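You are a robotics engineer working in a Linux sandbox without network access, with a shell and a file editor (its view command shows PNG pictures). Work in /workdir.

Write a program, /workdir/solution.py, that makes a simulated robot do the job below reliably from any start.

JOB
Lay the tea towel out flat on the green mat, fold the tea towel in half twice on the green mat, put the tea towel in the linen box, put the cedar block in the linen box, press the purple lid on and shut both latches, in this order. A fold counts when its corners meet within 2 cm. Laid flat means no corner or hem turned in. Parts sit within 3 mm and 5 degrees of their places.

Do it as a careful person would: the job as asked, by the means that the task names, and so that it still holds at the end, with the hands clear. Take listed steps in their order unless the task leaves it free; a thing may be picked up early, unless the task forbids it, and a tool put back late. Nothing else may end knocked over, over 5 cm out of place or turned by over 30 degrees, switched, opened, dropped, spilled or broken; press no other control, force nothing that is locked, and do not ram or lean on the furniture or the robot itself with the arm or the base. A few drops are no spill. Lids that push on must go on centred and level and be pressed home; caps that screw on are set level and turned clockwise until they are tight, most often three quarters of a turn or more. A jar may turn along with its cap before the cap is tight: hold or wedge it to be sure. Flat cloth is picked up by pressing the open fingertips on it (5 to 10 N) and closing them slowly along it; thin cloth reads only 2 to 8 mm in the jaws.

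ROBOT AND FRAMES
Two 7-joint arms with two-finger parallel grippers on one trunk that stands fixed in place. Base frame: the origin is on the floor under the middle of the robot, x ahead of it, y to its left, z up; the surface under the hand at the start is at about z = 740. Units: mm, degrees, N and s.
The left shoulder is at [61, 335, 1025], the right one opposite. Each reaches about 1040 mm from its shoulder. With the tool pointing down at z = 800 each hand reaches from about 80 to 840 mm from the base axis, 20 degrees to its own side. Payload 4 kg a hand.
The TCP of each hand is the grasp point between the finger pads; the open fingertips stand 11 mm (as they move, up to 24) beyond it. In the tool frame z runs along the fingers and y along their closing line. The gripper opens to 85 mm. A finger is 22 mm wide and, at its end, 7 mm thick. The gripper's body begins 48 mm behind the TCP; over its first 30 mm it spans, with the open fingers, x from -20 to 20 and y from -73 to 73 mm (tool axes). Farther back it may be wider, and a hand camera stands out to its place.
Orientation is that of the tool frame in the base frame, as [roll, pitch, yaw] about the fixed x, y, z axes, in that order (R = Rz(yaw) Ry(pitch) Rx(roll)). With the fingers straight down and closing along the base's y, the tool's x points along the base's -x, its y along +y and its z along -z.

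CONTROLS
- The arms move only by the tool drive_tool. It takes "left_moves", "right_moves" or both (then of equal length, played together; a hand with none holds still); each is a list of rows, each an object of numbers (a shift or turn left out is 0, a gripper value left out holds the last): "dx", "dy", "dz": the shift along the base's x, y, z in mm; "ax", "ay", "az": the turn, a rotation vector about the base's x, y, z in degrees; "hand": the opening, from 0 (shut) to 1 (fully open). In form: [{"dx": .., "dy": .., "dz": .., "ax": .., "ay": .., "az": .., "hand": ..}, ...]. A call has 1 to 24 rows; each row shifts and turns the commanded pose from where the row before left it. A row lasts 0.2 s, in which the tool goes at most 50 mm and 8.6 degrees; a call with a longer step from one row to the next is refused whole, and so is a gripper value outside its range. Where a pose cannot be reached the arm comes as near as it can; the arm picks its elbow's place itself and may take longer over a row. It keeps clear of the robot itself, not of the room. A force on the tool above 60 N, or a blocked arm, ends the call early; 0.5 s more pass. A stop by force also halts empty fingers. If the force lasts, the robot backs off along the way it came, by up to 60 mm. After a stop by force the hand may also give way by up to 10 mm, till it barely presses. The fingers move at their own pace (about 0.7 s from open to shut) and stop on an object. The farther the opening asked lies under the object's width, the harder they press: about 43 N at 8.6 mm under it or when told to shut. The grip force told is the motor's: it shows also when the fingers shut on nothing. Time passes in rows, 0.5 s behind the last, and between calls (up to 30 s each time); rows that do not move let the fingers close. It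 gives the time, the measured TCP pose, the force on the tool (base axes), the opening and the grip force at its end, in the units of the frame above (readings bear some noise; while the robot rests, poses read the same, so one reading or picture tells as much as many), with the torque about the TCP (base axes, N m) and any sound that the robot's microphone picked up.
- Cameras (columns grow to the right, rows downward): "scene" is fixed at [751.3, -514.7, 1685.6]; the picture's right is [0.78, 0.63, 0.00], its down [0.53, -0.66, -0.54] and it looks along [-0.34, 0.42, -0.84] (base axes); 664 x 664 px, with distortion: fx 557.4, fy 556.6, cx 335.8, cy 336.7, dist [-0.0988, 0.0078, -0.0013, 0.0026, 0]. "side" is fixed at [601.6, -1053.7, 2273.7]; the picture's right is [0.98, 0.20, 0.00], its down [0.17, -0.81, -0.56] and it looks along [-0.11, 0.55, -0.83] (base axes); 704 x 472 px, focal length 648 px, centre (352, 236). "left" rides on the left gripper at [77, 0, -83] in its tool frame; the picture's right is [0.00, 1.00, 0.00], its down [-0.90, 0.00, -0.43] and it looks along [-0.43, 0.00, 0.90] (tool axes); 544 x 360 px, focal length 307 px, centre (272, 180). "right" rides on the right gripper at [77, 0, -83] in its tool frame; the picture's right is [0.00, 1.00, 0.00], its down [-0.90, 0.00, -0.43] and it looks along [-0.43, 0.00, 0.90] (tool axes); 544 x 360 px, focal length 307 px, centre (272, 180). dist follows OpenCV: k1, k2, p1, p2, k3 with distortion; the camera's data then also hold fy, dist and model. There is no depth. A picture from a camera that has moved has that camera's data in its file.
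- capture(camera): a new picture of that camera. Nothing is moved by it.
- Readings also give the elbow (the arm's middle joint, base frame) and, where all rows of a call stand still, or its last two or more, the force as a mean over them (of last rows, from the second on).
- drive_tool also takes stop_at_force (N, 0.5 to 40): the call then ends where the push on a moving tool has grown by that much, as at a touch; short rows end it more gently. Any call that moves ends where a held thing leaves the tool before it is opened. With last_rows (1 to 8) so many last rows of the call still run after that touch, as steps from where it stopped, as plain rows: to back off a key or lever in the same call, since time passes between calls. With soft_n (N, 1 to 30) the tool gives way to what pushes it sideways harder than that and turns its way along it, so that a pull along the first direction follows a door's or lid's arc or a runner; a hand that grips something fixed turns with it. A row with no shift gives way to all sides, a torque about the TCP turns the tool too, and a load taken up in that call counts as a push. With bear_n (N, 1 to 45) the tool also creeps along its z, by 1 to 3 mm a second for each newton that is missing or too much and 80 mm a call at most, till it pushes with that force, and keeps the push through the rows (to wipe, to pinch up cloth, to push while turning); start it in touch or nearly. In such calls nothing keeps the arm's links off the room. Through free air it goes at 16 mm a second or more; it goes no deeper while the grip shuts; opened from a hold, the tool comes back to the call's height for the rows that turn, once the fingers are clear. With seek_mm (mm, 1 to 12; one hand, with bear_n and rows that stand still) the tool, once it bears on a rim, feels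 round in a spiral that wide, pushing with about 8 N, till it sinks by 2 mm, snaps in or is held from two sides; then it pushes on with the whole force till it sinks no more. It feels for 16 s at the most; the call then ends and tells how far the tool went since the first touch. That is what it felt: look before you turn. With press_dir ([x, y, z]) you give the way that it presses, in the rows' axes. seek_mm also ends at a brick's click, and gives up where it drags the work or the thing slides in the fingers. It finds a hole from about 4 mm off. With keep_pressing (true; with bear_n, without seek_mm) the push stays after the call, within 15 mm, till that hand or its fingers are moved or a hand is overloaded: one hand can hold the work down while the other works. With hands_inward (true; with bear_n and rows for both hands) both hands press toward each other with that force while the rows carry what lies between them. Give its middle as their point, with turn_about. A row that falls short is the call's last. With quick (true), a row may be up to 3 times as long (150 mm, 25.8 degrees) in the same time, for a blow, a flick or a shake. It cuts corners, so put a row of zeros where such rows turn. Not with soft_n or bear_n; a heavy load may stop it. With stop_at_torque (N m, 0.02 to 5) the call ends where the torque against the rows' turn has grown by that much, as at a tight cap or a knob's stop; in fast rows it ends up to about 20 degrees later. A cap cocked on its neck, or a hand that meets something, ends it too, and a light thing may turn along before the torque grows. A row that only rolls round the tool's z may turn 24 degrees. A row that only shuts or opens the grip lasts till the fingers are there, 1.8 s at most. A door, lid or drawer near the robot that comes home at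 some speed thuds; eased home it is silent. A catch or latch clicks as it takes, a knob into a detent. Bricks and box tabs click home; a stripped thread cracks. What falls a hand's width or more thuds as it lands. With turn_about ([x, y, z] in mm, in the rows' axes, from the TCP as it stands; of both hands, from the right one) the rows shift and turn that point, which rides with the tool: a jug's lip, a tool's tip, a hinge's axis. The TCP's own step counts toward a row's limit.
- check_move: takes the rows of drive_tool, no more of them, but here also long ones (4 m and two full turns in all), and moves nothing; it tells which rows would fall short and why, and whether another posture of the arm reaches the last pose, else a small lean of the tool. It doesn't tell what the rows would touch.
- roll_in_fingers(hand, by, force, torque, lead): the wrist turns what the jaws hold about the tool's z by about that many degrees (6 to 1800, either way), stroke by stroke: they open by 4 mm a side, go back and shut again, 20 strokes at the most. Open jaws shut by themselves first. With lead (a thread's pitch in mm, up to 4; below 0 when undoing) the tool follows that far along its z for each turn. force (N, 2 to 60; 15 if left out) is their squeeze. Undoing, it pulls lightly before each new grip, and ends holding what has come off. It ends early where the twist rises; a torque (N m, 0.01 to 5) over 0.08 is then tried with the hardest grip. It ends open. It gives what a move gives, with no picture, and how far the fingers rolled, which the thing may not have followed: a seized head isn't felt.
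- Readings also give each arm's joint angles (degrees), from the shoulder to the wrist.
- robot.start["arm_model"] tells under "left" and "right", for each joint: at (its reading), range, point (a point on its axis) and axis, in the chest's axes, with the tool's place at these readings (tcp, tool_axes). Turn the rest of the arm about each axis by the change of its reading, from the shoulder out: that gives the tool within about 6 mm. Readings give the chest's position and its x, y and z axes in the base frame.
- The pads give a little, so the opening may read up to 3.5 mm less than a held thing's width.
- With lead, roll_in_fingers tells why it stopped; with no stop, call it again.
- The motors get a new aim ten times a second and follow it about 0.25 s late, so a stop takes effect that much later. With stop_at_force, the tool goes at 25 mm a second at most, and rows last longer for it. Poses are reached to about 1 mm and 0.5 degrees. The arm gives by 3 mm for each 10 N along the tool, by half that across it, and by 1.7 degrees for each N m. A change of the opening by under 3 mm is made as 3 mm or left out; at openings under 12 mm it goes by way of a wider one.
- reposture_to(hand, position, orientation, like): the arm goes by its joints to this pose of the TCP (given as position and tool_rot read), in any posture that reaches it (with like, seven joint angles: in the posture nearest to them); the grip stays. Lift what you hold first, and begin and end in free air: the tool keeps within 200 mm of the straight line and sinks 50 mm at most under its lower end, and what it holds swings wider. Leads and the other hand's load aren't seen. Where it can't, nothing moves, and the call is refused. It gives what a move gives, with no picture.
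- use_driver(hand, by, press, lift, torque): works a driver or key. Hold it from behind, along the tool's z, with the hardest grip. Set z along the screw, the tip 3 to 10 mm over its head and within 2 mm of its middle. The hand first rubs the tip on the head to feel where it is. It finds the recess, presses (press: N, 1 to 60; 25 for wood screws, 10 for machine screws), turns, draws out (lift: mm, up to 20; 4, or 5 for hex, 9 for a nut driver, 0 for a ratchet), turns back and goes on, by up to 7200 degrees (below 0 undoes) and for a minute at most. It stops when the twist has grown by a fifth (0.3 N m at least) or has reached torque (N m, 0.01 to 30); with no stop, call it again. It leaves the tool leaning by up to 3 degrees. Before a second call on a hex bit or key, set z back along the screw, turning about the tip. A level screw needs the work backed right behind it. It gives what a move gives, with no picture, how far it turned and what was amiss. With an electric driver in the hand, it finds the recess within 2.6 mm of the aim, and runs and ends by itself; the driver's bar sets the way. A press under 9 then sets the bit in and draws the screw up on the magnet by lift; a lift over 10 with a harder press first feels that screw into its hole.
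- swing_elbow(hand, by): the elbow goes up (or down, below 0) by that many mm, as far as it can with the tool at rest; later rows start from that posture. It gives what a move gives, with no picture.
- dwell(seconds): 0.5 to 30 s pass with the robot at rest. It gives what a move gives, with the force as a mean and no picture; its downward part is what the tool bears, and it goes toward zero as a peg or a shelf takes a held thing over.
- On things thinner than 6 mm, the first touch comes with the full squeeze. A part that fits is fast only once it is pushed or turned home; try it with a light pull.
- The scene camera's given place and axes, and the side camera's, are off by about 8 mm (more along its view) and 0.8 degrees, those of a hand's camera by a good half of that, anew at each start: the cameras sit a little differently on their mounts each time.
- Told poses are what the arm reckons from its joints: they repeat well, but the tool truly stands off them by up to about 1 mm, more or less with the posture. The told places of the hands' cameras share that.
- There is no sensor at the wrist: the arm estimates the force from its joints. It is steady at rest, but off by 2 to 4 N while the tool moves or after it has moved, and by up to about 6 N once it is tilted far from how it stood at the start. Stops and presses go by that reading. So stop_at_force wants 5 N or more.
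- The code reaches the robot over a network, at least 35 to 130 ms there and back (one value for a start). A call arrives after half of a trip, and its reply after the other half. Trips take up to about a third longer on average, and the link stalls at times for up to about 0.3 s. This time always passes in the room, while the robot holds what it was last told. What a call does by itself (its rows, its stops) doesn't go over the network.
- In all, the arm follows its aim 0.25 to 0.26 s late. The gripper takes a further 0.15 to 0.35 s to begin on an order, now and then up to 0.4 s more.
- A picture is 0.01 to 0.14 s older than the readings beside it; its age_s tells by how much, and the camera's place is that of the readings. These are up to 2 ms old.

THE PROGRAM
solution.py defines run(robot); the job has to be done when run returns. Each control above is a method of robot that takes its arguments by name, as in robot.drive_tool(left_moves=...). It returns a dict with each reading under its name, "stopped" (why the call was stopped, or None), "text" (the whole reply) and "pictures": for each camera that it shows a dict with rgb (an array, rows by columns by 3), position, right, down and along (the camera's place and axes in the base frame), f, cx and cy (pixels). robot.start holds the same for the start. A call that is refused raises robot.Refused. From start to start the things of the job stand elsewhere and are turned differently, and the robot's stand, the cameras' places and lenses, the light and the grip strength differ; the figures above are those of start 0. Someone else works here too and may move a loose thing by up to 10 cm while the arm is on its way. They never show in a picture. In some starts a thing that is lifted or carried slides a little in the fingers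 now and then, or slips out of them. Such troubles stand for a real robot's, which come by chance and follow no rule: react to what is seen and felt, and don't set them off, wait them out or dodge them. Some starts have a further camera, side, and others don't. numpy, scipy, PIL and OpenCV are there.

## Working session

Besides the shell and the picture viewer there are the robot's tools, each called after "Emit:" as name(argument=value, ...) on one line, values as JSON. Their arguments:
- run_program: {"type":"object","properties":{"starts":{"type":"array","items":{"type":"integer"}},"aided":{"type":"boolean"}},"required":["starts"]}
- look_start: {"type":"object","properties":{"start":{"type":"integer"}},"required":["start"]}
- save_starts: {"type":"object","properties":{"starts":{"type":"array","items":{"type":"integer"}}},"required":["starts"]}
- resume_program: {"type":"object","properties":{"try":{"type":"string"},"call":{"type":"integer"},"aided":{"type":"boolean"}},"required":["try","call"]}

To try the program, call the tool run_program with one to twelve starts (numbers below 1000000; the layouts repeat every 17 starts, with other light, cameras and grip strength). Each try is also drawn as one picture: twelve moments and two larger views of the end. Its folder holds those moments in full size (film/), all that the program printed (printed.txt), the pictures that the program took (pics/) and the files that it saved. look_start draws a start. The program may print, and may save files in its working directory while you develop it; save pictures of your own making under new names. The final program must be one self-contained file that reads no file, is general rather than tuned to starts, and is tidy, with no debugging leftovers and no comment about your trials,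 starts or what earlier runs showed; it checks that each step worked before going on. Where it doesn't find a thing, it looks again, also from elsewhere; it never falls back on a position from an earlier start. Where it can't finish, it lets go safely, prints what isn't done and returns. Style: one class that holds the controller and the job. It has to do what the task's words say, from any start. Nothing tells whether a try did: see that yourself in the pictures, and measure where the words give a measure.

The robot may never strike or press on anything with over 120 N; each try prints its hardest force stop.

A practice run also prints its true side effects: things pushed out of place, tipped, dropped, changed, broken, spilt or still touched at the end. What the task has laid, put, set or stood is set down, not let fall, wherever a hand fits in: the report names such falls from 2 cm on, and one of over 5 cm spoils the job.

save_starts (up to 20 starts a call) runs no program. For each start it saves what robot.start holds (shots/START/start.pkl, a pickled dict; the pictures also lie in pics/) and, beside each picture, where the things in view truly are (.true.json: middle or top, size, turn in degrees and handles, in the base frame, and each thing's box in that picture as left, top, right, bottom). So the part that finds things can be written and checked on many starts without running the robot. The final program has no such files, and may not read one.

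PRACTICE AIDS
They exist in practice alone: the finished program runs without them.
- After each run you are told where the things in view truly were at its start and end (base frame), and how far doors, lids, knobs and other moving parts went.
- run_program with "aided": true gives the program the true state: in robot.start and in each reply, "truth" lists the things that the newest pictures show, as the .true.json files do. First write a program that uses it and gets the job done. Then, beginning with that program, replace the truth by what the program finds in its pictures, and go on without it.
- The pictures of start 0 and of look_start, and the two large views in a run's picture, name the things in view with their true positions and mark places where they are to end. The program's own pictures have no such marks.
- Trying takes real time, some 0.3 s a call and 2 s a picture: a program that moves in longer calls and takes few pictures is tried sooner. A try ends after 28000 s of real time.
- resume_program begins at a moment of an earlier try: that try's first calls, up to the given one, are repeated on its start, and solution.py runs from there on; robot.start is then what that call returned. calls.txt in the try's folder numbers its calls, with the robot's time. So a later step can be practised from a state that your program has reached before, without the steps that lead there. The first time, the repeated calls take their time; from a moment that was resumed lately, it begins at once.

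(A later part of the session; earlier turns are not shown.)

```bash
cd /workdir && cat src/50_cloth.py src/52_spread.py
```

```text
    # ---------------------------------------------------------------- handling cloth

    def plan_pinch(self, hand, xy, closing, swing=0.0, slants=(0, 15, -15, 30, -30)):
        """The pose at which the open fingertips stand round xy and close along the heading `closing`, with room in
        the wrist to turn on by `swing`, or None. It leans only across that line, so that both fingers touch."""
        z = (MAT_Z if self.over_mat(xy) else TABLE_Z) + 2
        plans = []
        for slant, quarter in itertools.product(slants, (90, -90)):
            yaw = closing + slant + quarter
            wound = max(abs(self.winding(hand, xy, yaw) + turn) for turn in (0, swing))
            lean = self.least_lean(hand, np.r_[xy, z + 30], toward(yaw), 24)
            if lean is not None and wound < 160:
                tip = np.r_[xy + unit(lean) * min(6, norm(lean)), z + 0.19 * norm(lean)]
                plans.append((abs(slant) + norm(lean) + 0.05 * wound, self.at_tip(hand, tip, yaw, lean, PINCH_WIDTH)))
        return min(plans, key=lambda plan: plan[0])[1] if plans else None

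    def plan_corner(self, hand, corner, goal, across=False):
        """The pose that pinches a corner along its long edge, or else along its short one, and the yaw with which
        the hand then has the long edge run along the heading `goal`; None if the hand can't do that."""
        swing = wrap(goal - heading(corner['long']))
        for first, second, depth in [('long', 'short', 27), ('short', 'long', 23)][::-1 if across else 1]:
            xy = corner['place'] + corner[first] * depth + corner[second] * 12
            pose = self.plan_pinch(hand, xy, heading(corner[first]), swing)
            if pose is not None:
                return pose, pose[3] + swing
        return None

    def plan_tip(self, hand, tip, goal):
        """The same for a bunched tip, taken between the fingers; `goal` is the heading for the way into the cloth."""
        swing = wrap(goal - heading(tip['inward']))
        pose = self.plan_pinch(hand, tip['place'] + tip['inward'] * 24, heading(tip['inward']) + 90, swing)
        return None if pose is None else (pose, pose[3] + swing)

    def hover(self, poses):
        """Takes the hands, opened for a pinch, over their poses."""
        self.send({hand: self.above(hand, pose, 105) for hand, pose in poses.items()}, opening=PINCH_WIDTH)

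    def corner_again(self, hand, corner, within=40):
        """The same corner as the hand's camera sees it now, or None."""
        found = self.see_corners(self.shoot(hand), corner['place'], (within + 60,) * 2, MAT_Z + 2 * self.over_mat(corner['place']))
        alike = [new for new in found if norm(new['place'] - corner['place']) < within
                 and min(new['long'] @ corner['long'], new['short'] @ corner['short']) > 0.7]
        return alike[0] if alike else None

    def press(self, hands, force, rows=7):
        self.drive({hand: [{}] * rows for hand in hands}, bear_n=force, press_dir=[0, 0, -1])

    def pinch(self, poses):
        """Presses the open fingertips on the cloth and shuts them slowly along it; tells whether all hands hold it."""
        self.move({hand: shifted(pose, dz=6) for hand, pose in poses.items()}, opening=PINCH_WIDTH, step=25)
        self.press(poses, 7)
        widths = [*np.arange(PINCH_WIDTH, 12, -6), 0]
        rows = [{'dx': 0.3 * (-1) ** k, 'dz': finger_length(b) - finger_length(a), 'hand': float(b / 85)}
                for k, (a, b) in enumerate(zip(widths, widths[1:]))]
        self.drive({hand: rows + [{}] * 3 for hand in poses})
        self.trace('pinched', poses)
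        return all(map(self.holds_cloth, poses))

    def holds_cloth(self, hand):
        return 0.6 < self.opening(hand) < 16

    def span(self):
        return norm(self.pose('left')[:2] - self.pose('right')[:2])

    def draw_taut(self, longest):
        """Moves the hands apart till the cloth between them pulls, and returns their span."""
        way = unit(self.pose('left')[:2] - self.pose('right')[:2]) * max(1.0, longest - self.span()) / 2
        self.move({hand: shifted(self.pose(hand), *(side * way)) for hand, side in SIDE.items()}, step=4, stop_at_force=4)
        self.trace('taut')
        return self.span()

    def holding(self, hand, tip, yaw):
        """The pose that has the shut fingertips at `tip`, with the wrist wound to that yaw."""
        lean = self.least_lean(hand, shifted(np.r_[tip, 0, 0, 0], dz=24)[:3])
        if lean is None:
            raise Unfinished('a place is out of reach')
        return np.r_[tip - finger_length(0) * tool_axes(yaw, lean)[:, 2], yaw, lean]

    def carry(self, yaws, line, course, step=35):
        """Moves the hands that hold cloth through the stations of a course. A station is x, y, z on the mat;
        the left fingertips stand off it by half of `line`, the right ones by as much the other way."""
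        ways = {hand: [self.holding(hand, self.on_mat(*(np.array([x, y]) + SIDE[hand] * np.asarray(line) / 2), z), yaw)
                       for x, y, z in course] for hand, yaw in yaws.items()}
        self.move(ways, step=step)
        return all(map(self.holds_cloth, yaws)) and self.travel({hand: way[-1] for hand, way in ways.items()})

    def release(self, hands, width=24):
        self.grip(hands, width)
        self.move({hand: self.above(hand, self.pose(hand), 90) for hand in hands}, step=25)

    def put_down(self):
        """Sets down on the mat whatever cloth the hands hold, and takes them away."""
        hands = [hand for hand in SIDE if self.holds_cloth(hand)]
        self.say('put down', hands)
        if len(hands) == 1 and self.pose(hands[0])[2] > MAT_Z + 70:
            hand, side = hands[0], SIDE[hands[0]]
            self.send({other(hand): self.rest_pose(other(hand))})
            self.carry({hand: self.pose(hand)[3]}, (0, 0), [(0, -side * 60, self.pose(hand)[2] - MAT_Z - 24), (0, side * 150, 25)])
        elif hands:
            self.travel({hand: shifted(self.pose(hand), dz=min(0.0, MAT_Z + 50 - self.pose(hand)[2])) for hand in hands})
        self.release(hands or list(SIDE), PINCH_WIDTH)

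    # ---------------------------------------------------------------- laying the towel out

    def spread_towel(self):
        """Works on the towel till it is seen to lie flat on the mat, and returns its corners."""
        pulls = 0
        for attempt in range(12):
            towel = self.look_at_mat() if attempt else None
            frame = towel and self.towel_frame(towel)
            self.say('state', attempt, towel and (towel['area'] / np.prod(TOWEL_SIZE) * 100, len(towel['corners'])), frame and frame['slack'])
            if towel is None or towel['area'] < 12000:
                self.fetch_towel(attempt)
            elif frame and frame['slack'].max() < (9, 13, 18)[pulls]:
                return frame
            elif frame and pulls < 2:
                self.pull_corners(frame)
                pulls += 1
            else:
                pulls = 0
                if not self.lay_by_edge(towel):
                    self.unfurl_from(towel['corners'], towel['tips'], attempt)
        raise Unfinished('the tea towel is not laid flat')

    def look_at_mat(self):
        self.go({'left': self.view_pose('left', self.on_mat(-5, 0), 460, 180)}, opening=85)
        return self.see_towel(self.shoot('left'), self.mat[:2], (230, 290))

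    def fetch_towel(self, attempt):
        """Finds the heap and starts on it."""
        heap = self.find('tea towel', self.spot_towel, 400, 180)
        corners = self.see_corners(self.last_picture, heap, (190, 210), TABLE_Z + 2)
        if not corners:
            corners = self.see_corners(self.look_at('left', heap + [0, 90], 280, 150), heap, (190, 210), TABLE_Z + 2)
        corners.sort(key=lambda corner: -corner['score'] - corner['place'][1] / 500)
        self.say('heap', heap, [(np.round(c['place']).tolist(), round(float(c['score']), 2)) for c in corners])
        tips = [dict(place=heap + toward(way) * 55, inward=-toward(way)) for way in (180, 135)]
        self.unfurl_from(corners, tips, attempt)

    def unfurl_from(self, corners, tips, attempt):
        """Takes the towel by the first of the corners, or else of the tips, that a hand can reach, and unfurls it."""
        for end in corners + tips:
            first = 'left' if self.mat_coordinates(end['place'])[1] > -90 else 'right'
            for hand in (first, other(first)):
                along = self.mat[2] - SIDE[hand] * 90
                if 'long' in end:
                    plan = self.plan_corner(hand, end, along, across=attempt % 3 == 2)
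                    if plan is None:
                        continue
                    self.send({other(hand): self.rest_pose(other(hand))})
                    self.hover({hand: plan[0]})
                    corner = self.corner_again(hand, end, 130)
                    plan = corner and self.plan_corner(hand, corner, along, across=attempt % 3 == 2)
                    self.say('corner', end['place'], heading(end['long']), corner and corner['place'], plan and plan[0])
                    if not plan:
                        break
                    twist = np.sign(wrap(heading(corner['short']) - heading(corner['long'])))
                else:
                    plan, twist = self.plan_tip(hand, end, along + 35), 1
                    if plan is None:
                        continue
                    self.send({other(hand): self.rest_pose(other(hand))})
                self.hover({hand: plan[0]})
                if not (self.pinch({hand: plan[0]}) and self.unfurl(hand, plan[1], twist)):
                    self.put_down()
                return

    def unfurl(self, hand, yaw, twist):
        """With one corner in the hand, the other hand takes the opposite corner from the end of the towel's train.
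        Laid down by that diagonal, the towel shows the corner at the end of the long edge, and is laid flat by that
        edge. `twist` is 1 where the corner's short edge runs to the left of its long one, else -1."""
        side, helper = SIDE[hand], other(hand)
        along, trail = self.mat[2] - side * 90, side * twist
        yaws = {hand: yaw - 35 * twist}
        self.move({hand: self.above(hand, self.pose(hand), 140)}, step=25)
        train = [(60, -side * 60, 420), (20, -side * 150, 500), (20, -side * 115, 470), (20, side * 280, 190)]
        if not (self.holds_cloth(hand) and self.carry(yaws, (0, 0), train)):
            return False
        self.trace('train')

        towel = self.look_beside(helper, self.on_mat(30, -side * 20))
        if towel is None:
            return False
        cloth = towel['xy'][towel['cloth']]
        end = cloth[np.argmax(cloth @ toward(along))]
        near, far = (cloth[np.linalg.norm(cloth - end, axis=1) < reach].mean(0) for reach in (35, 70))
        inward = unit(far - end)
        plan = self.plan_tip(helper, dict(place=near - inward * 22, inward=inward), along + 180)
        if plan is None:
            return False
        self.hover({helper: plan[0]})
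        if not self.pinch({helper: plan[0]}):
            return False
        yaws[helper] = plan[1]
        if not self.carry(yaws, (0, min(self.span(), 380)), [(20, 70 * side, 230), (trail * -150, 20, 290)]):
            return False
        line = (0, self.draw_taut(440) - 6)
        self.peek('diagonal')
        if not self.carry(yaws, line, [(trail * x, 20, z) for x, z in ((-170, 270), (-145, 225), (-40, 145), (70, 65), (135, 25))]):
            return False
        self.release([helper], PINCH_WIDTH)

        expected = self.on_mat(trail * -50, 20 - side * (280 - line[1] / 2))
        towel = self.look_beside(helper, expected)
        ends = [] if towel is None else [corner for corner in towel['corners'] if corner['long'] @ toward(along) < -0.4] + towel['tips']
        ends = [end for end in ends if 300 < norm(end['place'] - self.pose(hand)[:2]) < 400 and norm(end['place'] - expected[:2]) < 130]
        self.say('ends', expected, [(np.round(e['place']).tolist(), 'long' in e) for e in ends])
        plan = self.plan_end(helper, ends[0], along + 180, trail) if ends else None
        if plan is None:
            return False
        self.hover({helper: plan[0]})
        return self.pinch({helper: plan[0]}) and self.lay_flat({hand: yaw, helper: plan[1]}, trail)

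    def look_beside(self, hand, place):
        """Looks at the mat round a place while the other hand goes on holding the towel."""
        self.send({hand: self.view_pose(hand, np.r_[place[:2], MAT_Z], 320, SIDE[hand] * 180)}, opening={hand: 85})
        return self.see_towel(self.shoot(hand), place[:2], (170, 230))

    def plan_end(self, hand, end, goal, trail):
        """Plans the pinch of a corner or a tip at the end of a long edge, which is to run along the heading `goal`."""
        if 'long' in end:
            return self.plan_corner(hand, end, goal)
        return self.plan_tip(hand, end, goal + 45 * trail * SIDE[hand])

    def lay_by_edge(self, towel):
        """Takes the towel by both ends of a long edge and lays it anew; tells whether it found such an edge."""
        pairs = []
        for left, right in itertools.permutations(towel['corners'] + towel['tips'], 2):
            line = right['place'] - left['place']
            clean = [(end, unit(line) * side) for end, side in ((left, 1), (right, -1)) if 'long' in end]
            if (clean and 310 < norm(line) < 415 and abs(wrap(heading(line) - self.mat[2] + 90)) < 60
                    and all(end['long'] @ way > 0.85 for end, way in clean)):
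                inside = sum(end['short'] for end, _ in clean)
                score = len(clean) + min(left['score'], right['score'], 1) / 2 + norm(inside) + norm(line) / 200
                pairs.append((score, dict(left=left, right=right), np.sign(inside @ toward(heading(line) + 90))))
        for _, ends, trail in sorted(pairs, key=lambda pair: -pair[0]):
            plans = {hand: self.plan_end(hand, end, self.mat[2] - SIDE[hand] * 90, trail) for hand, end in ends.items()}
            if all(plans.values()):
                self.say('edge', [(np.round(e['place']).tolist(), 'long' in e) for e in ends.values()], trail)
                self.hover({hand: plan[0] for hand, plan in plans.items()})
                for hand, end in ends.items():
                    corner = 'long' in end and self.corner_again(hand, end)
                    plans[hand] = corner and self.plan_corner(hand, corner, self.mat[2] - SIDE[hand] * 90) or plans[hand]
                if not (self.pinch({hand: plan[0] for hand, plan in plans.items()})
                        and self.lay_flat({hand: plan[1] for hand, plan in plans.items()}, trail)):
                    self.put_down()
                return True
        return False

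    def lay_flat(self, yaws, trail):
        """Lifts the towel by the long edge that the hands hold and drags it down across the mat, so that it trails
        toward the far side (trail 1) or the near one (-1). The pinches are drawn flat as the fingers open."""
        turned = {hand: yaw - SIDE[hand] * trail * self.toe for hand, yaw in yaws.items()}
        self.move({hand: self.above(hand, self.pose(hand), 70) for hand in SIDE}, step=25)
        if not self.carry(turned, (0, min(self.span() - 10, 290)), [(trail * 60, 0, 320), (trail * 150, 0, 320)]):
            return False
        span = self.draw_taut(350) - 6
        course = [(trail * x, 0, z) for x, z in ((195, 300), (172, 266), (50, 168), (-72, 64))]
        if not (self.carry(turned, (0, span), course) and self.carry(yaws, (0, span - 4), [(trail * -120, 0, 20)], step=15)
                and self.carry(yaws, (0, span - 16), [(trail * -123, 0, 4)], step=5)):
            return False
        self.press(SIDE, 4, 3)
        steps = [(0.02, 14), (4, 20), (3.5, 26), (3.5, 32), (3.5, 38), (3.5, 44), (3.5, 50), (3.5, 50), (2, 50)]
        self.drive({hand: [{'dy': side * dy, 'hand': width / 85} for dy, width in steps] for hand, side in SIDE.items()})
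        self.lift(SIDE, 70, step=25)
        return True

    def towel_frame(self, towel):
        """For a towel that lies about open on the mat: its corners (near left, far left, far right, near right),
        where they would lie with no wrinkle, how far each falls short of that, and whether all hems lie out."""
        outline = towel['outline'][~towel['hidden']]
        middle, angle, _ = self.rectangle(outline)
        signs = np.array([[-1, 1], [1, 1], [1, -1], [-1, -1]])
        outward = signs @ turn2(wrap(angle - 90, 180)).T / math.sqrt(2)
        places = outline[np.argmax(outline @ outward.T, axis=0)]
        bare = [next((corner['place'] for corner in towel['corners'] if norm(corner['place'] - place) < 7), None) for place in places]
        places = np.array([place if corner is None else corner for place, corner in zip(places, bare)])
        point, angle = self.middle_line(towel, towel['middle'], wrap(angle - 90, 180))
        waist = self.cloth_ends(towel, point, angle)
        ideal = waist.mean(0) + signs * TOWEL_SIZE[::-1] / 2 @ turn2(angle).T
        dent = max(cv2.pointPolygonTest(places.astype(np.float32), tuple(map(float, point)), True) for point in outline[::4])
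        self.say('frame', np.round(places).tolist(), 'angle', angle, 'waist', norm(waist[0] - waist[1]), 'dent', dent, 'bare', [b is not None for b in bare], 'slack', ((ideal - places) * outward).sum(1))
        if towel['area'] < 0.84 * np.prod(TOWEL_SIZE) or np.linalg.norm(ideal - places, axis=1).max() > 60:
            return None
        return dict(places=places, ideal=ideal, outward=outward, angle=angle, waist=waist, slack=((ideal - places) * outward).sum(1),
                    hems_out=dent < 9 and all(corner is not None for corner in bare))

    def pull_corners(self, frame):
        """Draws wrinkles out: the shut fingertips press on a corner and slide it outward."""
        for pair in ((1, 2), (0, 3)):
            pulls = {hand: k for hand, k in zip(SIDE, pair) if frame['slack'][k] > 5}
            poses = {hand: self.holding(hand, np.r_[frame['places'][k] - frame['outward'][k] * 11, MAT_Z + 9], SIDE[hand] * 180)
                     for hand, k in pulls.items()}
            if pulls:
                self.send({hand: self.above(hand, pose, 60) for hand, pose in poses.items()}, opening=0)
                self.move(poses, step=25)
                self.press(poses, 5)
                shifts = {hand: (frame['ideal'][k] + frame['outward'][k] * 3 - frame['places'][k]) / 5 for hand, k in pulls.items()}
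                self.drive({hand: [{'dx': float(dx), 'dy': float(dy)}] * 5 + [{}] for hand, (dx, dy) in shifts.items()})
                self.lift(poses, 60, step=30)
```

```bash
cd /workdir; cat dev/devjob.py dev/e41.py dev/t_mat.py dev/sh.py
```

```text
import time, pickle
class Dev(Job):
    def __init__(s, robot):
        s.logf = open('log.txt', 'w', buffering=1); s.t0 = time.time(); s.n = 0; s.truth = {}
        for t in robot.start.get('truth') or []: s.truth[t['name'] + ('_top' if 'top' in t else '')] = t
        if 'arm_model' not in robot.start:
            robot.start['arm_model'] = {h: {'point': [0, [61, 335 * k, 0]]} for h, k in SIDE.items()}
        super().__init__(robot)
    def restore(s, st):
        s.white = {k: np.array(v) for k, v in st['white'].items()}; s.mount_error = {k: np.array(v) for k, v in st['mount_error'].items()}
        s.mat = np.array(st['mat']); s.mat_size = np.array(st['mat_size'])
    def say(s, *a):
        f = lambda x: np.round(x, 1).tolist() if isinstance(x, (np.ndarray, float)) else x
        print(f"[{s.now['time_s']:.0f}s {time.time()-s.t0:.0f}r]", *map(f, a), file=s.logf)
    def trace(s, tag, hands=('left', 'right')):
        L = s.now
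        s.say(tag, *[f"{h[0].upper()} {np.round(s.pose(h)).astype(int).tolist()} z={L[h+'_position'][2]} F={L[h+'_ft_force']} w={L[h+'_gripper_width']} g={L[h+'_gripper_force']:.0f}".replace(', ', ',') for h in hands], (L['stopped'] or '')[8:40])
    def drive(s, rows, **o):
        ok = super().drive(rows, **o)
        t = s.now['text'].split('time_s')[0].strip()
        if (t or not ok) and 'as much as was asked' not in (s.now['stopped'] or ''): s.say('NOTE', (t or s.now['stopped'])[:260].replace('\n', ' | '))
        for k in s.now:
            if 'sound' in k or 'heard' in k or 'micro' in k: s.say('SOUND', k, s.now[k])
        return ok
    def move(s, ways, *a, **o):
        ok = super().move(ways, *a, **o)
        if not ok and not s.now['stopped']:
            for h, w in ways.items():
                e = s.pose(h) - np.atleast_2d(w)[-1]
                if norm(e[:3]) > 10 or norm(e[3:]) > 5: s.say('SHORT', h, np.atleast_2d(w)[-1], 'err', e, [int(v) for v in s.now[h + '_joint angles']])
        return ok
    def shoot(s, cam, tag=''):
        rep = s.robot.capture(camera=cam); p = rep['pictures'][cam]
        for t in rep.get('truth') or []: s.truth[t['name'] + ('_top' if 'top' in t else '')] = t
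        s.n += 1
        tag = tag or sys._getframe(1).f_code.co_name
        t = [t for t in rep.get('truth') or [] if t['name'] == 'tea towel']
        s.say('cap', s.n, cam, tag, *([str(np.array(t[0]['own_corners'], int).tolist()).replace(' ', ''), t[0]['lies_open'], t[0]['top_z']] if t and tag != 'calibrate' else []))
        q = s.develop(cam, p)
        if cam in SIDE: s.last_picture = q
        pickle.dump(dict(p, truth=rep.get('truth'), tag=tag, cam=cam, last={k: v for k, v in s.now.items() if k not in ('pictures', 'text', 'truth')},
                         white=s.white, mount_error=s.mount_error, mat=s.mat, mat_size=s.mat_size, box=getattr(s, 'box', None)), open(f'c{s.n:03d}.pkl', 'wb'))
        return q
    def tl(s, cam='scene', tag='x'):
        s.shoot(cam, tag); T = s.truth
        if T: s.say(tag, 'lid', T['linen box lid']['centre'], T['linen box lid']['yaw'], T['linen box lid']['tilt'], 'box', T['linen box']['centre'], T['linen box']['yaw'], 'latches', T['linen box right latch']['now'], T['linen box left latch']['now'])
    def peek(s, tag): s.shoot('scene', tag)
import sys
def run(robot):
    s = Dev(robot)
    try:
        k = int(abs(robot.start['pictures']['scene']['position'][0]) * 10) % 3
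        toes = ([0, 25, 45] * 2)[k:k + 3]
        s.find_mat(); s.calibrate()
        s.toe = toes[0]; s.say('TOE', s.toe); s.fetch_towel(0)
        for s.toe in toes[1:]:
            t = s.look_at_mat(); t and s.towel_frame(t); s.say('TOE', s.toe)
            if t is None: s.fetch_towel(1)
            elif not s.lay_by_edge(t): s.unfurl_from(t['corners'], t['tips'], 0)
        for k in range(3):
            t = s.look_at_mat(); f = t and s.towel_frame(t)
            if not f or k == 2: break
            s.pull_corners(f)
    except Exception:
        import traceback; s.say(traceback.format_exc())
import sys,time,re; sys.path.insert(0,'/workdir/dev')
from off import *
ims=[]; run=sys.argv[1]; n=int(sys.argv[2]); size=int(sys.argv[3]); only=[int(v) for v in sys.argv[4].split(',')] if len(sys.argv)>4 else None
for r in sorted(glob.glob(f'runs/{run}*'),key=lambda r:int(r.split('start')[1])):
    s=int(r.split('start')[1]); j=job(s); row=[]
    if only and s not in only: continue
    lab={}; last=''
    for l in open(r+'/log.txt'):
        m=re.search(r'\] (TOE \S+|edge|put down|corner|PULL|STEP \S+)',l)
        if m: last+=' '+m.group(1).replace('TOE ','t').replace('put down','X').replace('corner','unf').replace('STEP ','')
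        m=re.search(r'cap (\d+) \w+ look_at_mat',l)
        if m: lab[int(m.group(1))]=last; last=''
    for i,c in [(i+1,c) for i,c in enumerate(caps(r)) if c['tag']=='look_at_mat']:
        p=dev(j,c); T=tr(c,'tea towel')
        im=draw(j,p,None,745,None,j.grid(j.mat[:2],(175,240))); im=cv2.resize(im,(size,size*351//481),interpolation=cv2.INTER_AREA)
        im=np.clip(im*(190/np.percentile(im,90)),0,255).astype(np.uint8); cv2.putText(im,f"{s}:{i} {T and T['lies_open']}{lab.get(i)}",(3,12),0,.42,(255,0,0),1); row.append(im)
    ims+=row+[row[0]*0]*(-len(row)%n) if row else []
save('v/a.png',sheet(ims,n))
import sys; sys.path.insert(0,'/workdir/dev')
from off import *
# usage: sh.py RUN tags|cams|all size ncols [numbers]   (square crops round the mat; look_at_* shown from above)
run,cam=sys.argv[1],sys.argv[2].split(','); size=int(sys.argv[3]); n=int(sys.argv[4]); only=[int(v) for v in sys.argv[5].split(',')] if len(sys.argv)>5 else None
ims=[]
for r in sorted(glob.glob(f'runs/{run}*'),key=lambda r:int(r.split('start')[1])):
    s=int(r.split('start')[1]); j=job(s); row=[]
    for i,c in enumerate(caps(r)):
        if only and i+1 not in only: continue
        if c['tag']!='calibrate' and (c['cam'] in cam or c['tag'] in cam or 'all' in cam):
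            p=dev(j,c); H=size*3//4
            if c['tag'].startswith('look_at') and j.mat is not None:
                mid=j.mat[:2]+[15,0] if c['tag']!='look_at_heap' else j.on_plane(p,[[272,140]],740)[0]
                xy=j.grid(mid,(195,260)); im=draw(j,p,None,745,tr(c,'tea towel'),xy) if 0 else None
                uv=j.project(p,np.dstack([xy,np.full(xy.shape[:2],745)])).reshape(xy.shape).astype(np.float32)
                im=cv2.remap(p['rgb'],uv,None,cv2.INTER_LINEAR)[::-1,::-1]
            elif c['cam'] in ('scene','side'):
                u,v=project(c,[[j.mat[0],j.mat[1]-(250 if c["tag"] in ("over","in","box") else 0),830]])[0].astype(int); a=np.pad(c['rgb'],((200,200),(200,200),(0,0)))
                im=a[v+200-120:v+200+120,u+200-160:u+200+160]
            else: im=c['rgb'][:,32:512]
            im=cv2.resize(im,(size,H),interpolation=cv2.INTER_AREA if im.shape[1]>size else cv2.INTER_CUBIC)
            im=np.clip(im*(170/np.percentile(im,90)),0,255).astype(np.uint8)
            cv2.putText(im,f"{s}:{i+1} {c['tag']}",(3,14),0,.45,(255,255,0),1); row.append(im)
    if row: ims+=row+([row[0]*0]*(-len(row)%n) if len(row)>1 else [])
save('v/a.png',sheet(ims,n))
```

View /workdir/start0/pics/000_scene.png

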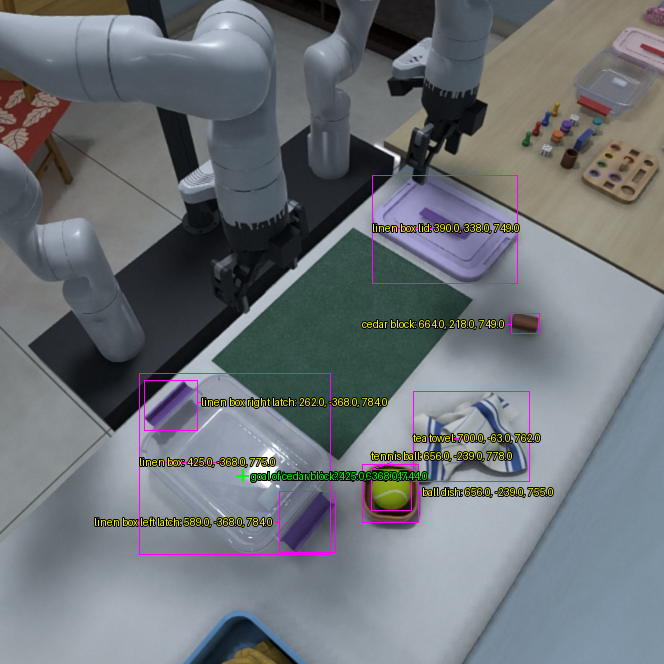

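```bash
cd /workdir && python3 dev/t_mat.py 038 6 330 && cat dev/lib9.py | head -150
```

```text
ST={'white': {'scene': [0.036, 0.035, 4.627], 'right': [0.005, 0.028, 5.103], 'left': [0.021, 0.023, 4.918], 'side': [-0.086, 0.038, 4.585]}, 'mount_error': {'left': [4.967, 3.402, -4.354, 0.185, -0.129, -0.054], 'right': [3.332, -0.45, 2.471, -0.346, 0.607, 0.267]}, 'mat': [440.76, 30.33, -0.13], 'mat_size': [317.4, 449.46]}
def C(s): return np.array(s.truth['tea towel']['own_corners'])[:, :2]
def taut(s, force=4):
    way = unit(s.pose('left')[:2] - s.pose('right')[:2]) * 40
    s.move({hand: shifted(s.pose(hand), *(side * way)) for hand, side in SIDE.items()}, step=4, stop_at_force=force)
    s.trace('taut')
def pairat(s, yaws, head, span, x, y, z):
    out = {}
    for h, side in SIDE.items():
        q = np.array([x, y]) + side * span / 2 * toward(head)
        out[h] = s.aim(h, s.on_mat(*q, z + 24), yaws[h]); out[h][3] = yaws[h]
    return out
def course(s, yaws, head, span, pts, **o):
    st = [pairat(s, yaws, head, span, *p) for p in pts]
    return s.move({h: [q[h] for q in st] for h in SIDE}, **o)
def press(s, hands, force=7):
    t = s.now['time_s']
    s.drive({h: [{}] * 7 for h in hands}, bear_n=force, press_dir=[0, 0, -1]); s.trace('down %.1f' % (s.now['time_s'] - t), hands)
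def ext(w): return np.interp(w, (0, 20, 36, 44, 60, 85), (24.1, 23.9, 22.8, 21.8, 19, 11))
def pinch(s, poses, width, force=7):
    s.move({hand: shifted(pose, dz=6) for hand, pose in poses.items()}, opening=width, step=25)
    press(s, poses, force); t = s.now['time_s']
    ws = [width] + list(np.arange(width - 6, 12, -6)) + [0]
    rows = [{'dx': 0.3 * (-1) ** k, 'dz': float(ext(b) - ext(a)), 'hand': float(b / 85)} for k, (a, b) in enumerate(zip(ws, ws[1:]))] + [{}] * 3
    s.drive({hand: rows for hand in poses})
    s.trace('pinched %.1f' % (s.now['time_s'] - t), poses)
def sweep(s, h, edge, inward, width, step=2.5, force=8, gap=4, share=1.0, shove=0):
    tilt = lambda w: math.degrees(math.asin(step / (max(w, 14) + 7)))
    base = s.plan_pinch(h, np.r_[edge + inward * (width / 2 - gap - shove), MAT_Z + 2], heading(inward))
    def at(w, d=shove):
        p = base.copy(); p[4:] += inward * tilt(w)
        p[:2] += inward * (d + (width - w) / 2 * share - 22 * math.sin(math.radians(tilt(w))))
        p[2] = MAT_Z + ext(w) + step / 2
        return p
    s.travel({h: [s.level(h), s.above(h, at(width, 0), 100), shifted(at(width, 0), dz=6)]}, opening=width)
    press(s, [h], force); t = s.now['time_s']
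    ws = [width] + list(np.arange(width - 8, 12, -8)) + [0]
    pre = [s.row(at(width, 0), at(width, shove / 3))] * 3 if shove else []
    s.drive({h: pre + [dict(s.row(at(a), at(b)), hand=float(b / 85)) for a, b in zip(ws, ws[1:])] + [{}] * 3})
    s.trace('swept %.1f' % (s.now['time_s'] - t), [h])
def tip_pose(s, h, tip, yaw, lean, w):
    p = np.r_[np.asarray(tip, float) - ext(w) * tool_axes(yaw, lean)[:, 2], yaw, lean]; return p
def tilt_pinch(s, h, edge, inward, yaw, width=44, shove=12, tilt=15, force=6, start=2):
    z = MAT_Z + 3
    def at(d, t, w, dz=0): return tip_pose(s, h, np.r_[edge + inward * (start + d), z + dz], yaw, -inward * t, w)
    s.travel({h: [s.level(h), s.above(h, at(0, -3, width), 100), at(0, -3, width, 6)]}, opening=width)
    press(s, [h], force); t = s.now['time_s']
    ws = list(np.arange(width - 6, 12, -6)) + [0]
    seq = [(shove * k / 3, -3, width) for k in range(4)] + [(shove, -3 + (tilt + 3) * k / 3, width) for k in (1, 2, 3)] + [(shove + 0.3 * (-1) ** k, tilt, w) for k, w in enumerate(ws)]
    rows = [dict(s.row(at(*a), at(*b)), hand=float(b[2] / 85)) for a, b in zip(seq, seq[1:])]
    s.drive({h: rows[:6]}); s.trace('tilted', [h]); s.shoot(h)
    s.drive({h: rows[6:] + [{}] * 3})
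    s.trace('tiltpinched %.1f' % (s.now['time_s'] - t), [h])
    s.move({h: at(shove, 0, 0, 12)}, step=6)
def fold1(s, off, end=8):
    c = C(s); poses = {}; yaws = {}
    for h, a, b, o in (('left', 3, 2, 0), ('right', 0, 1, 3)):
        e1 = unit(c[b] - c[a]); e2 = np.array([e1[1], -e1[0]]); e2 *= np.sign(e2 @ (c[o] - c[a]))
        poses[h] = s.plan_pinch(h, np.r_[(c[a] + c[b]) / 2 + e2 * 13 - e1 * off, 745], heading(e1)); yaws[h] = poses[h][3]
    s.travel({'left': [s.level('left'), s.above('left', poses['left'], 130)]}, opening=44)
    s.travel({'right': [s.level('right'), s.above('right', poses['right'], 130)]}, opening=44)
    pinch(s, poses, 44)
    course(s, yaws, 0, s.span(), [(0, 20, 60), (0, 50, 190), (0, 150, 215)], step=30)
    taut(s); span = s.span() - 4
    course(s, yaws, 0, span, [(0, 110, 185), (0, 25, 120), (0, -65, 45), (0, -100, end)], step=25)
    s.grip(SIDE, 20)
    s.move({h: [shifted(s.pose(h), 0, -6, 10), shifted(s.pose(h), 0, -15, 60)] for h in SIDE}, step=15)
    s.travel({'right': [s.level('right'), s.rest_pose('right')]})
    s.look_at_mat()
```

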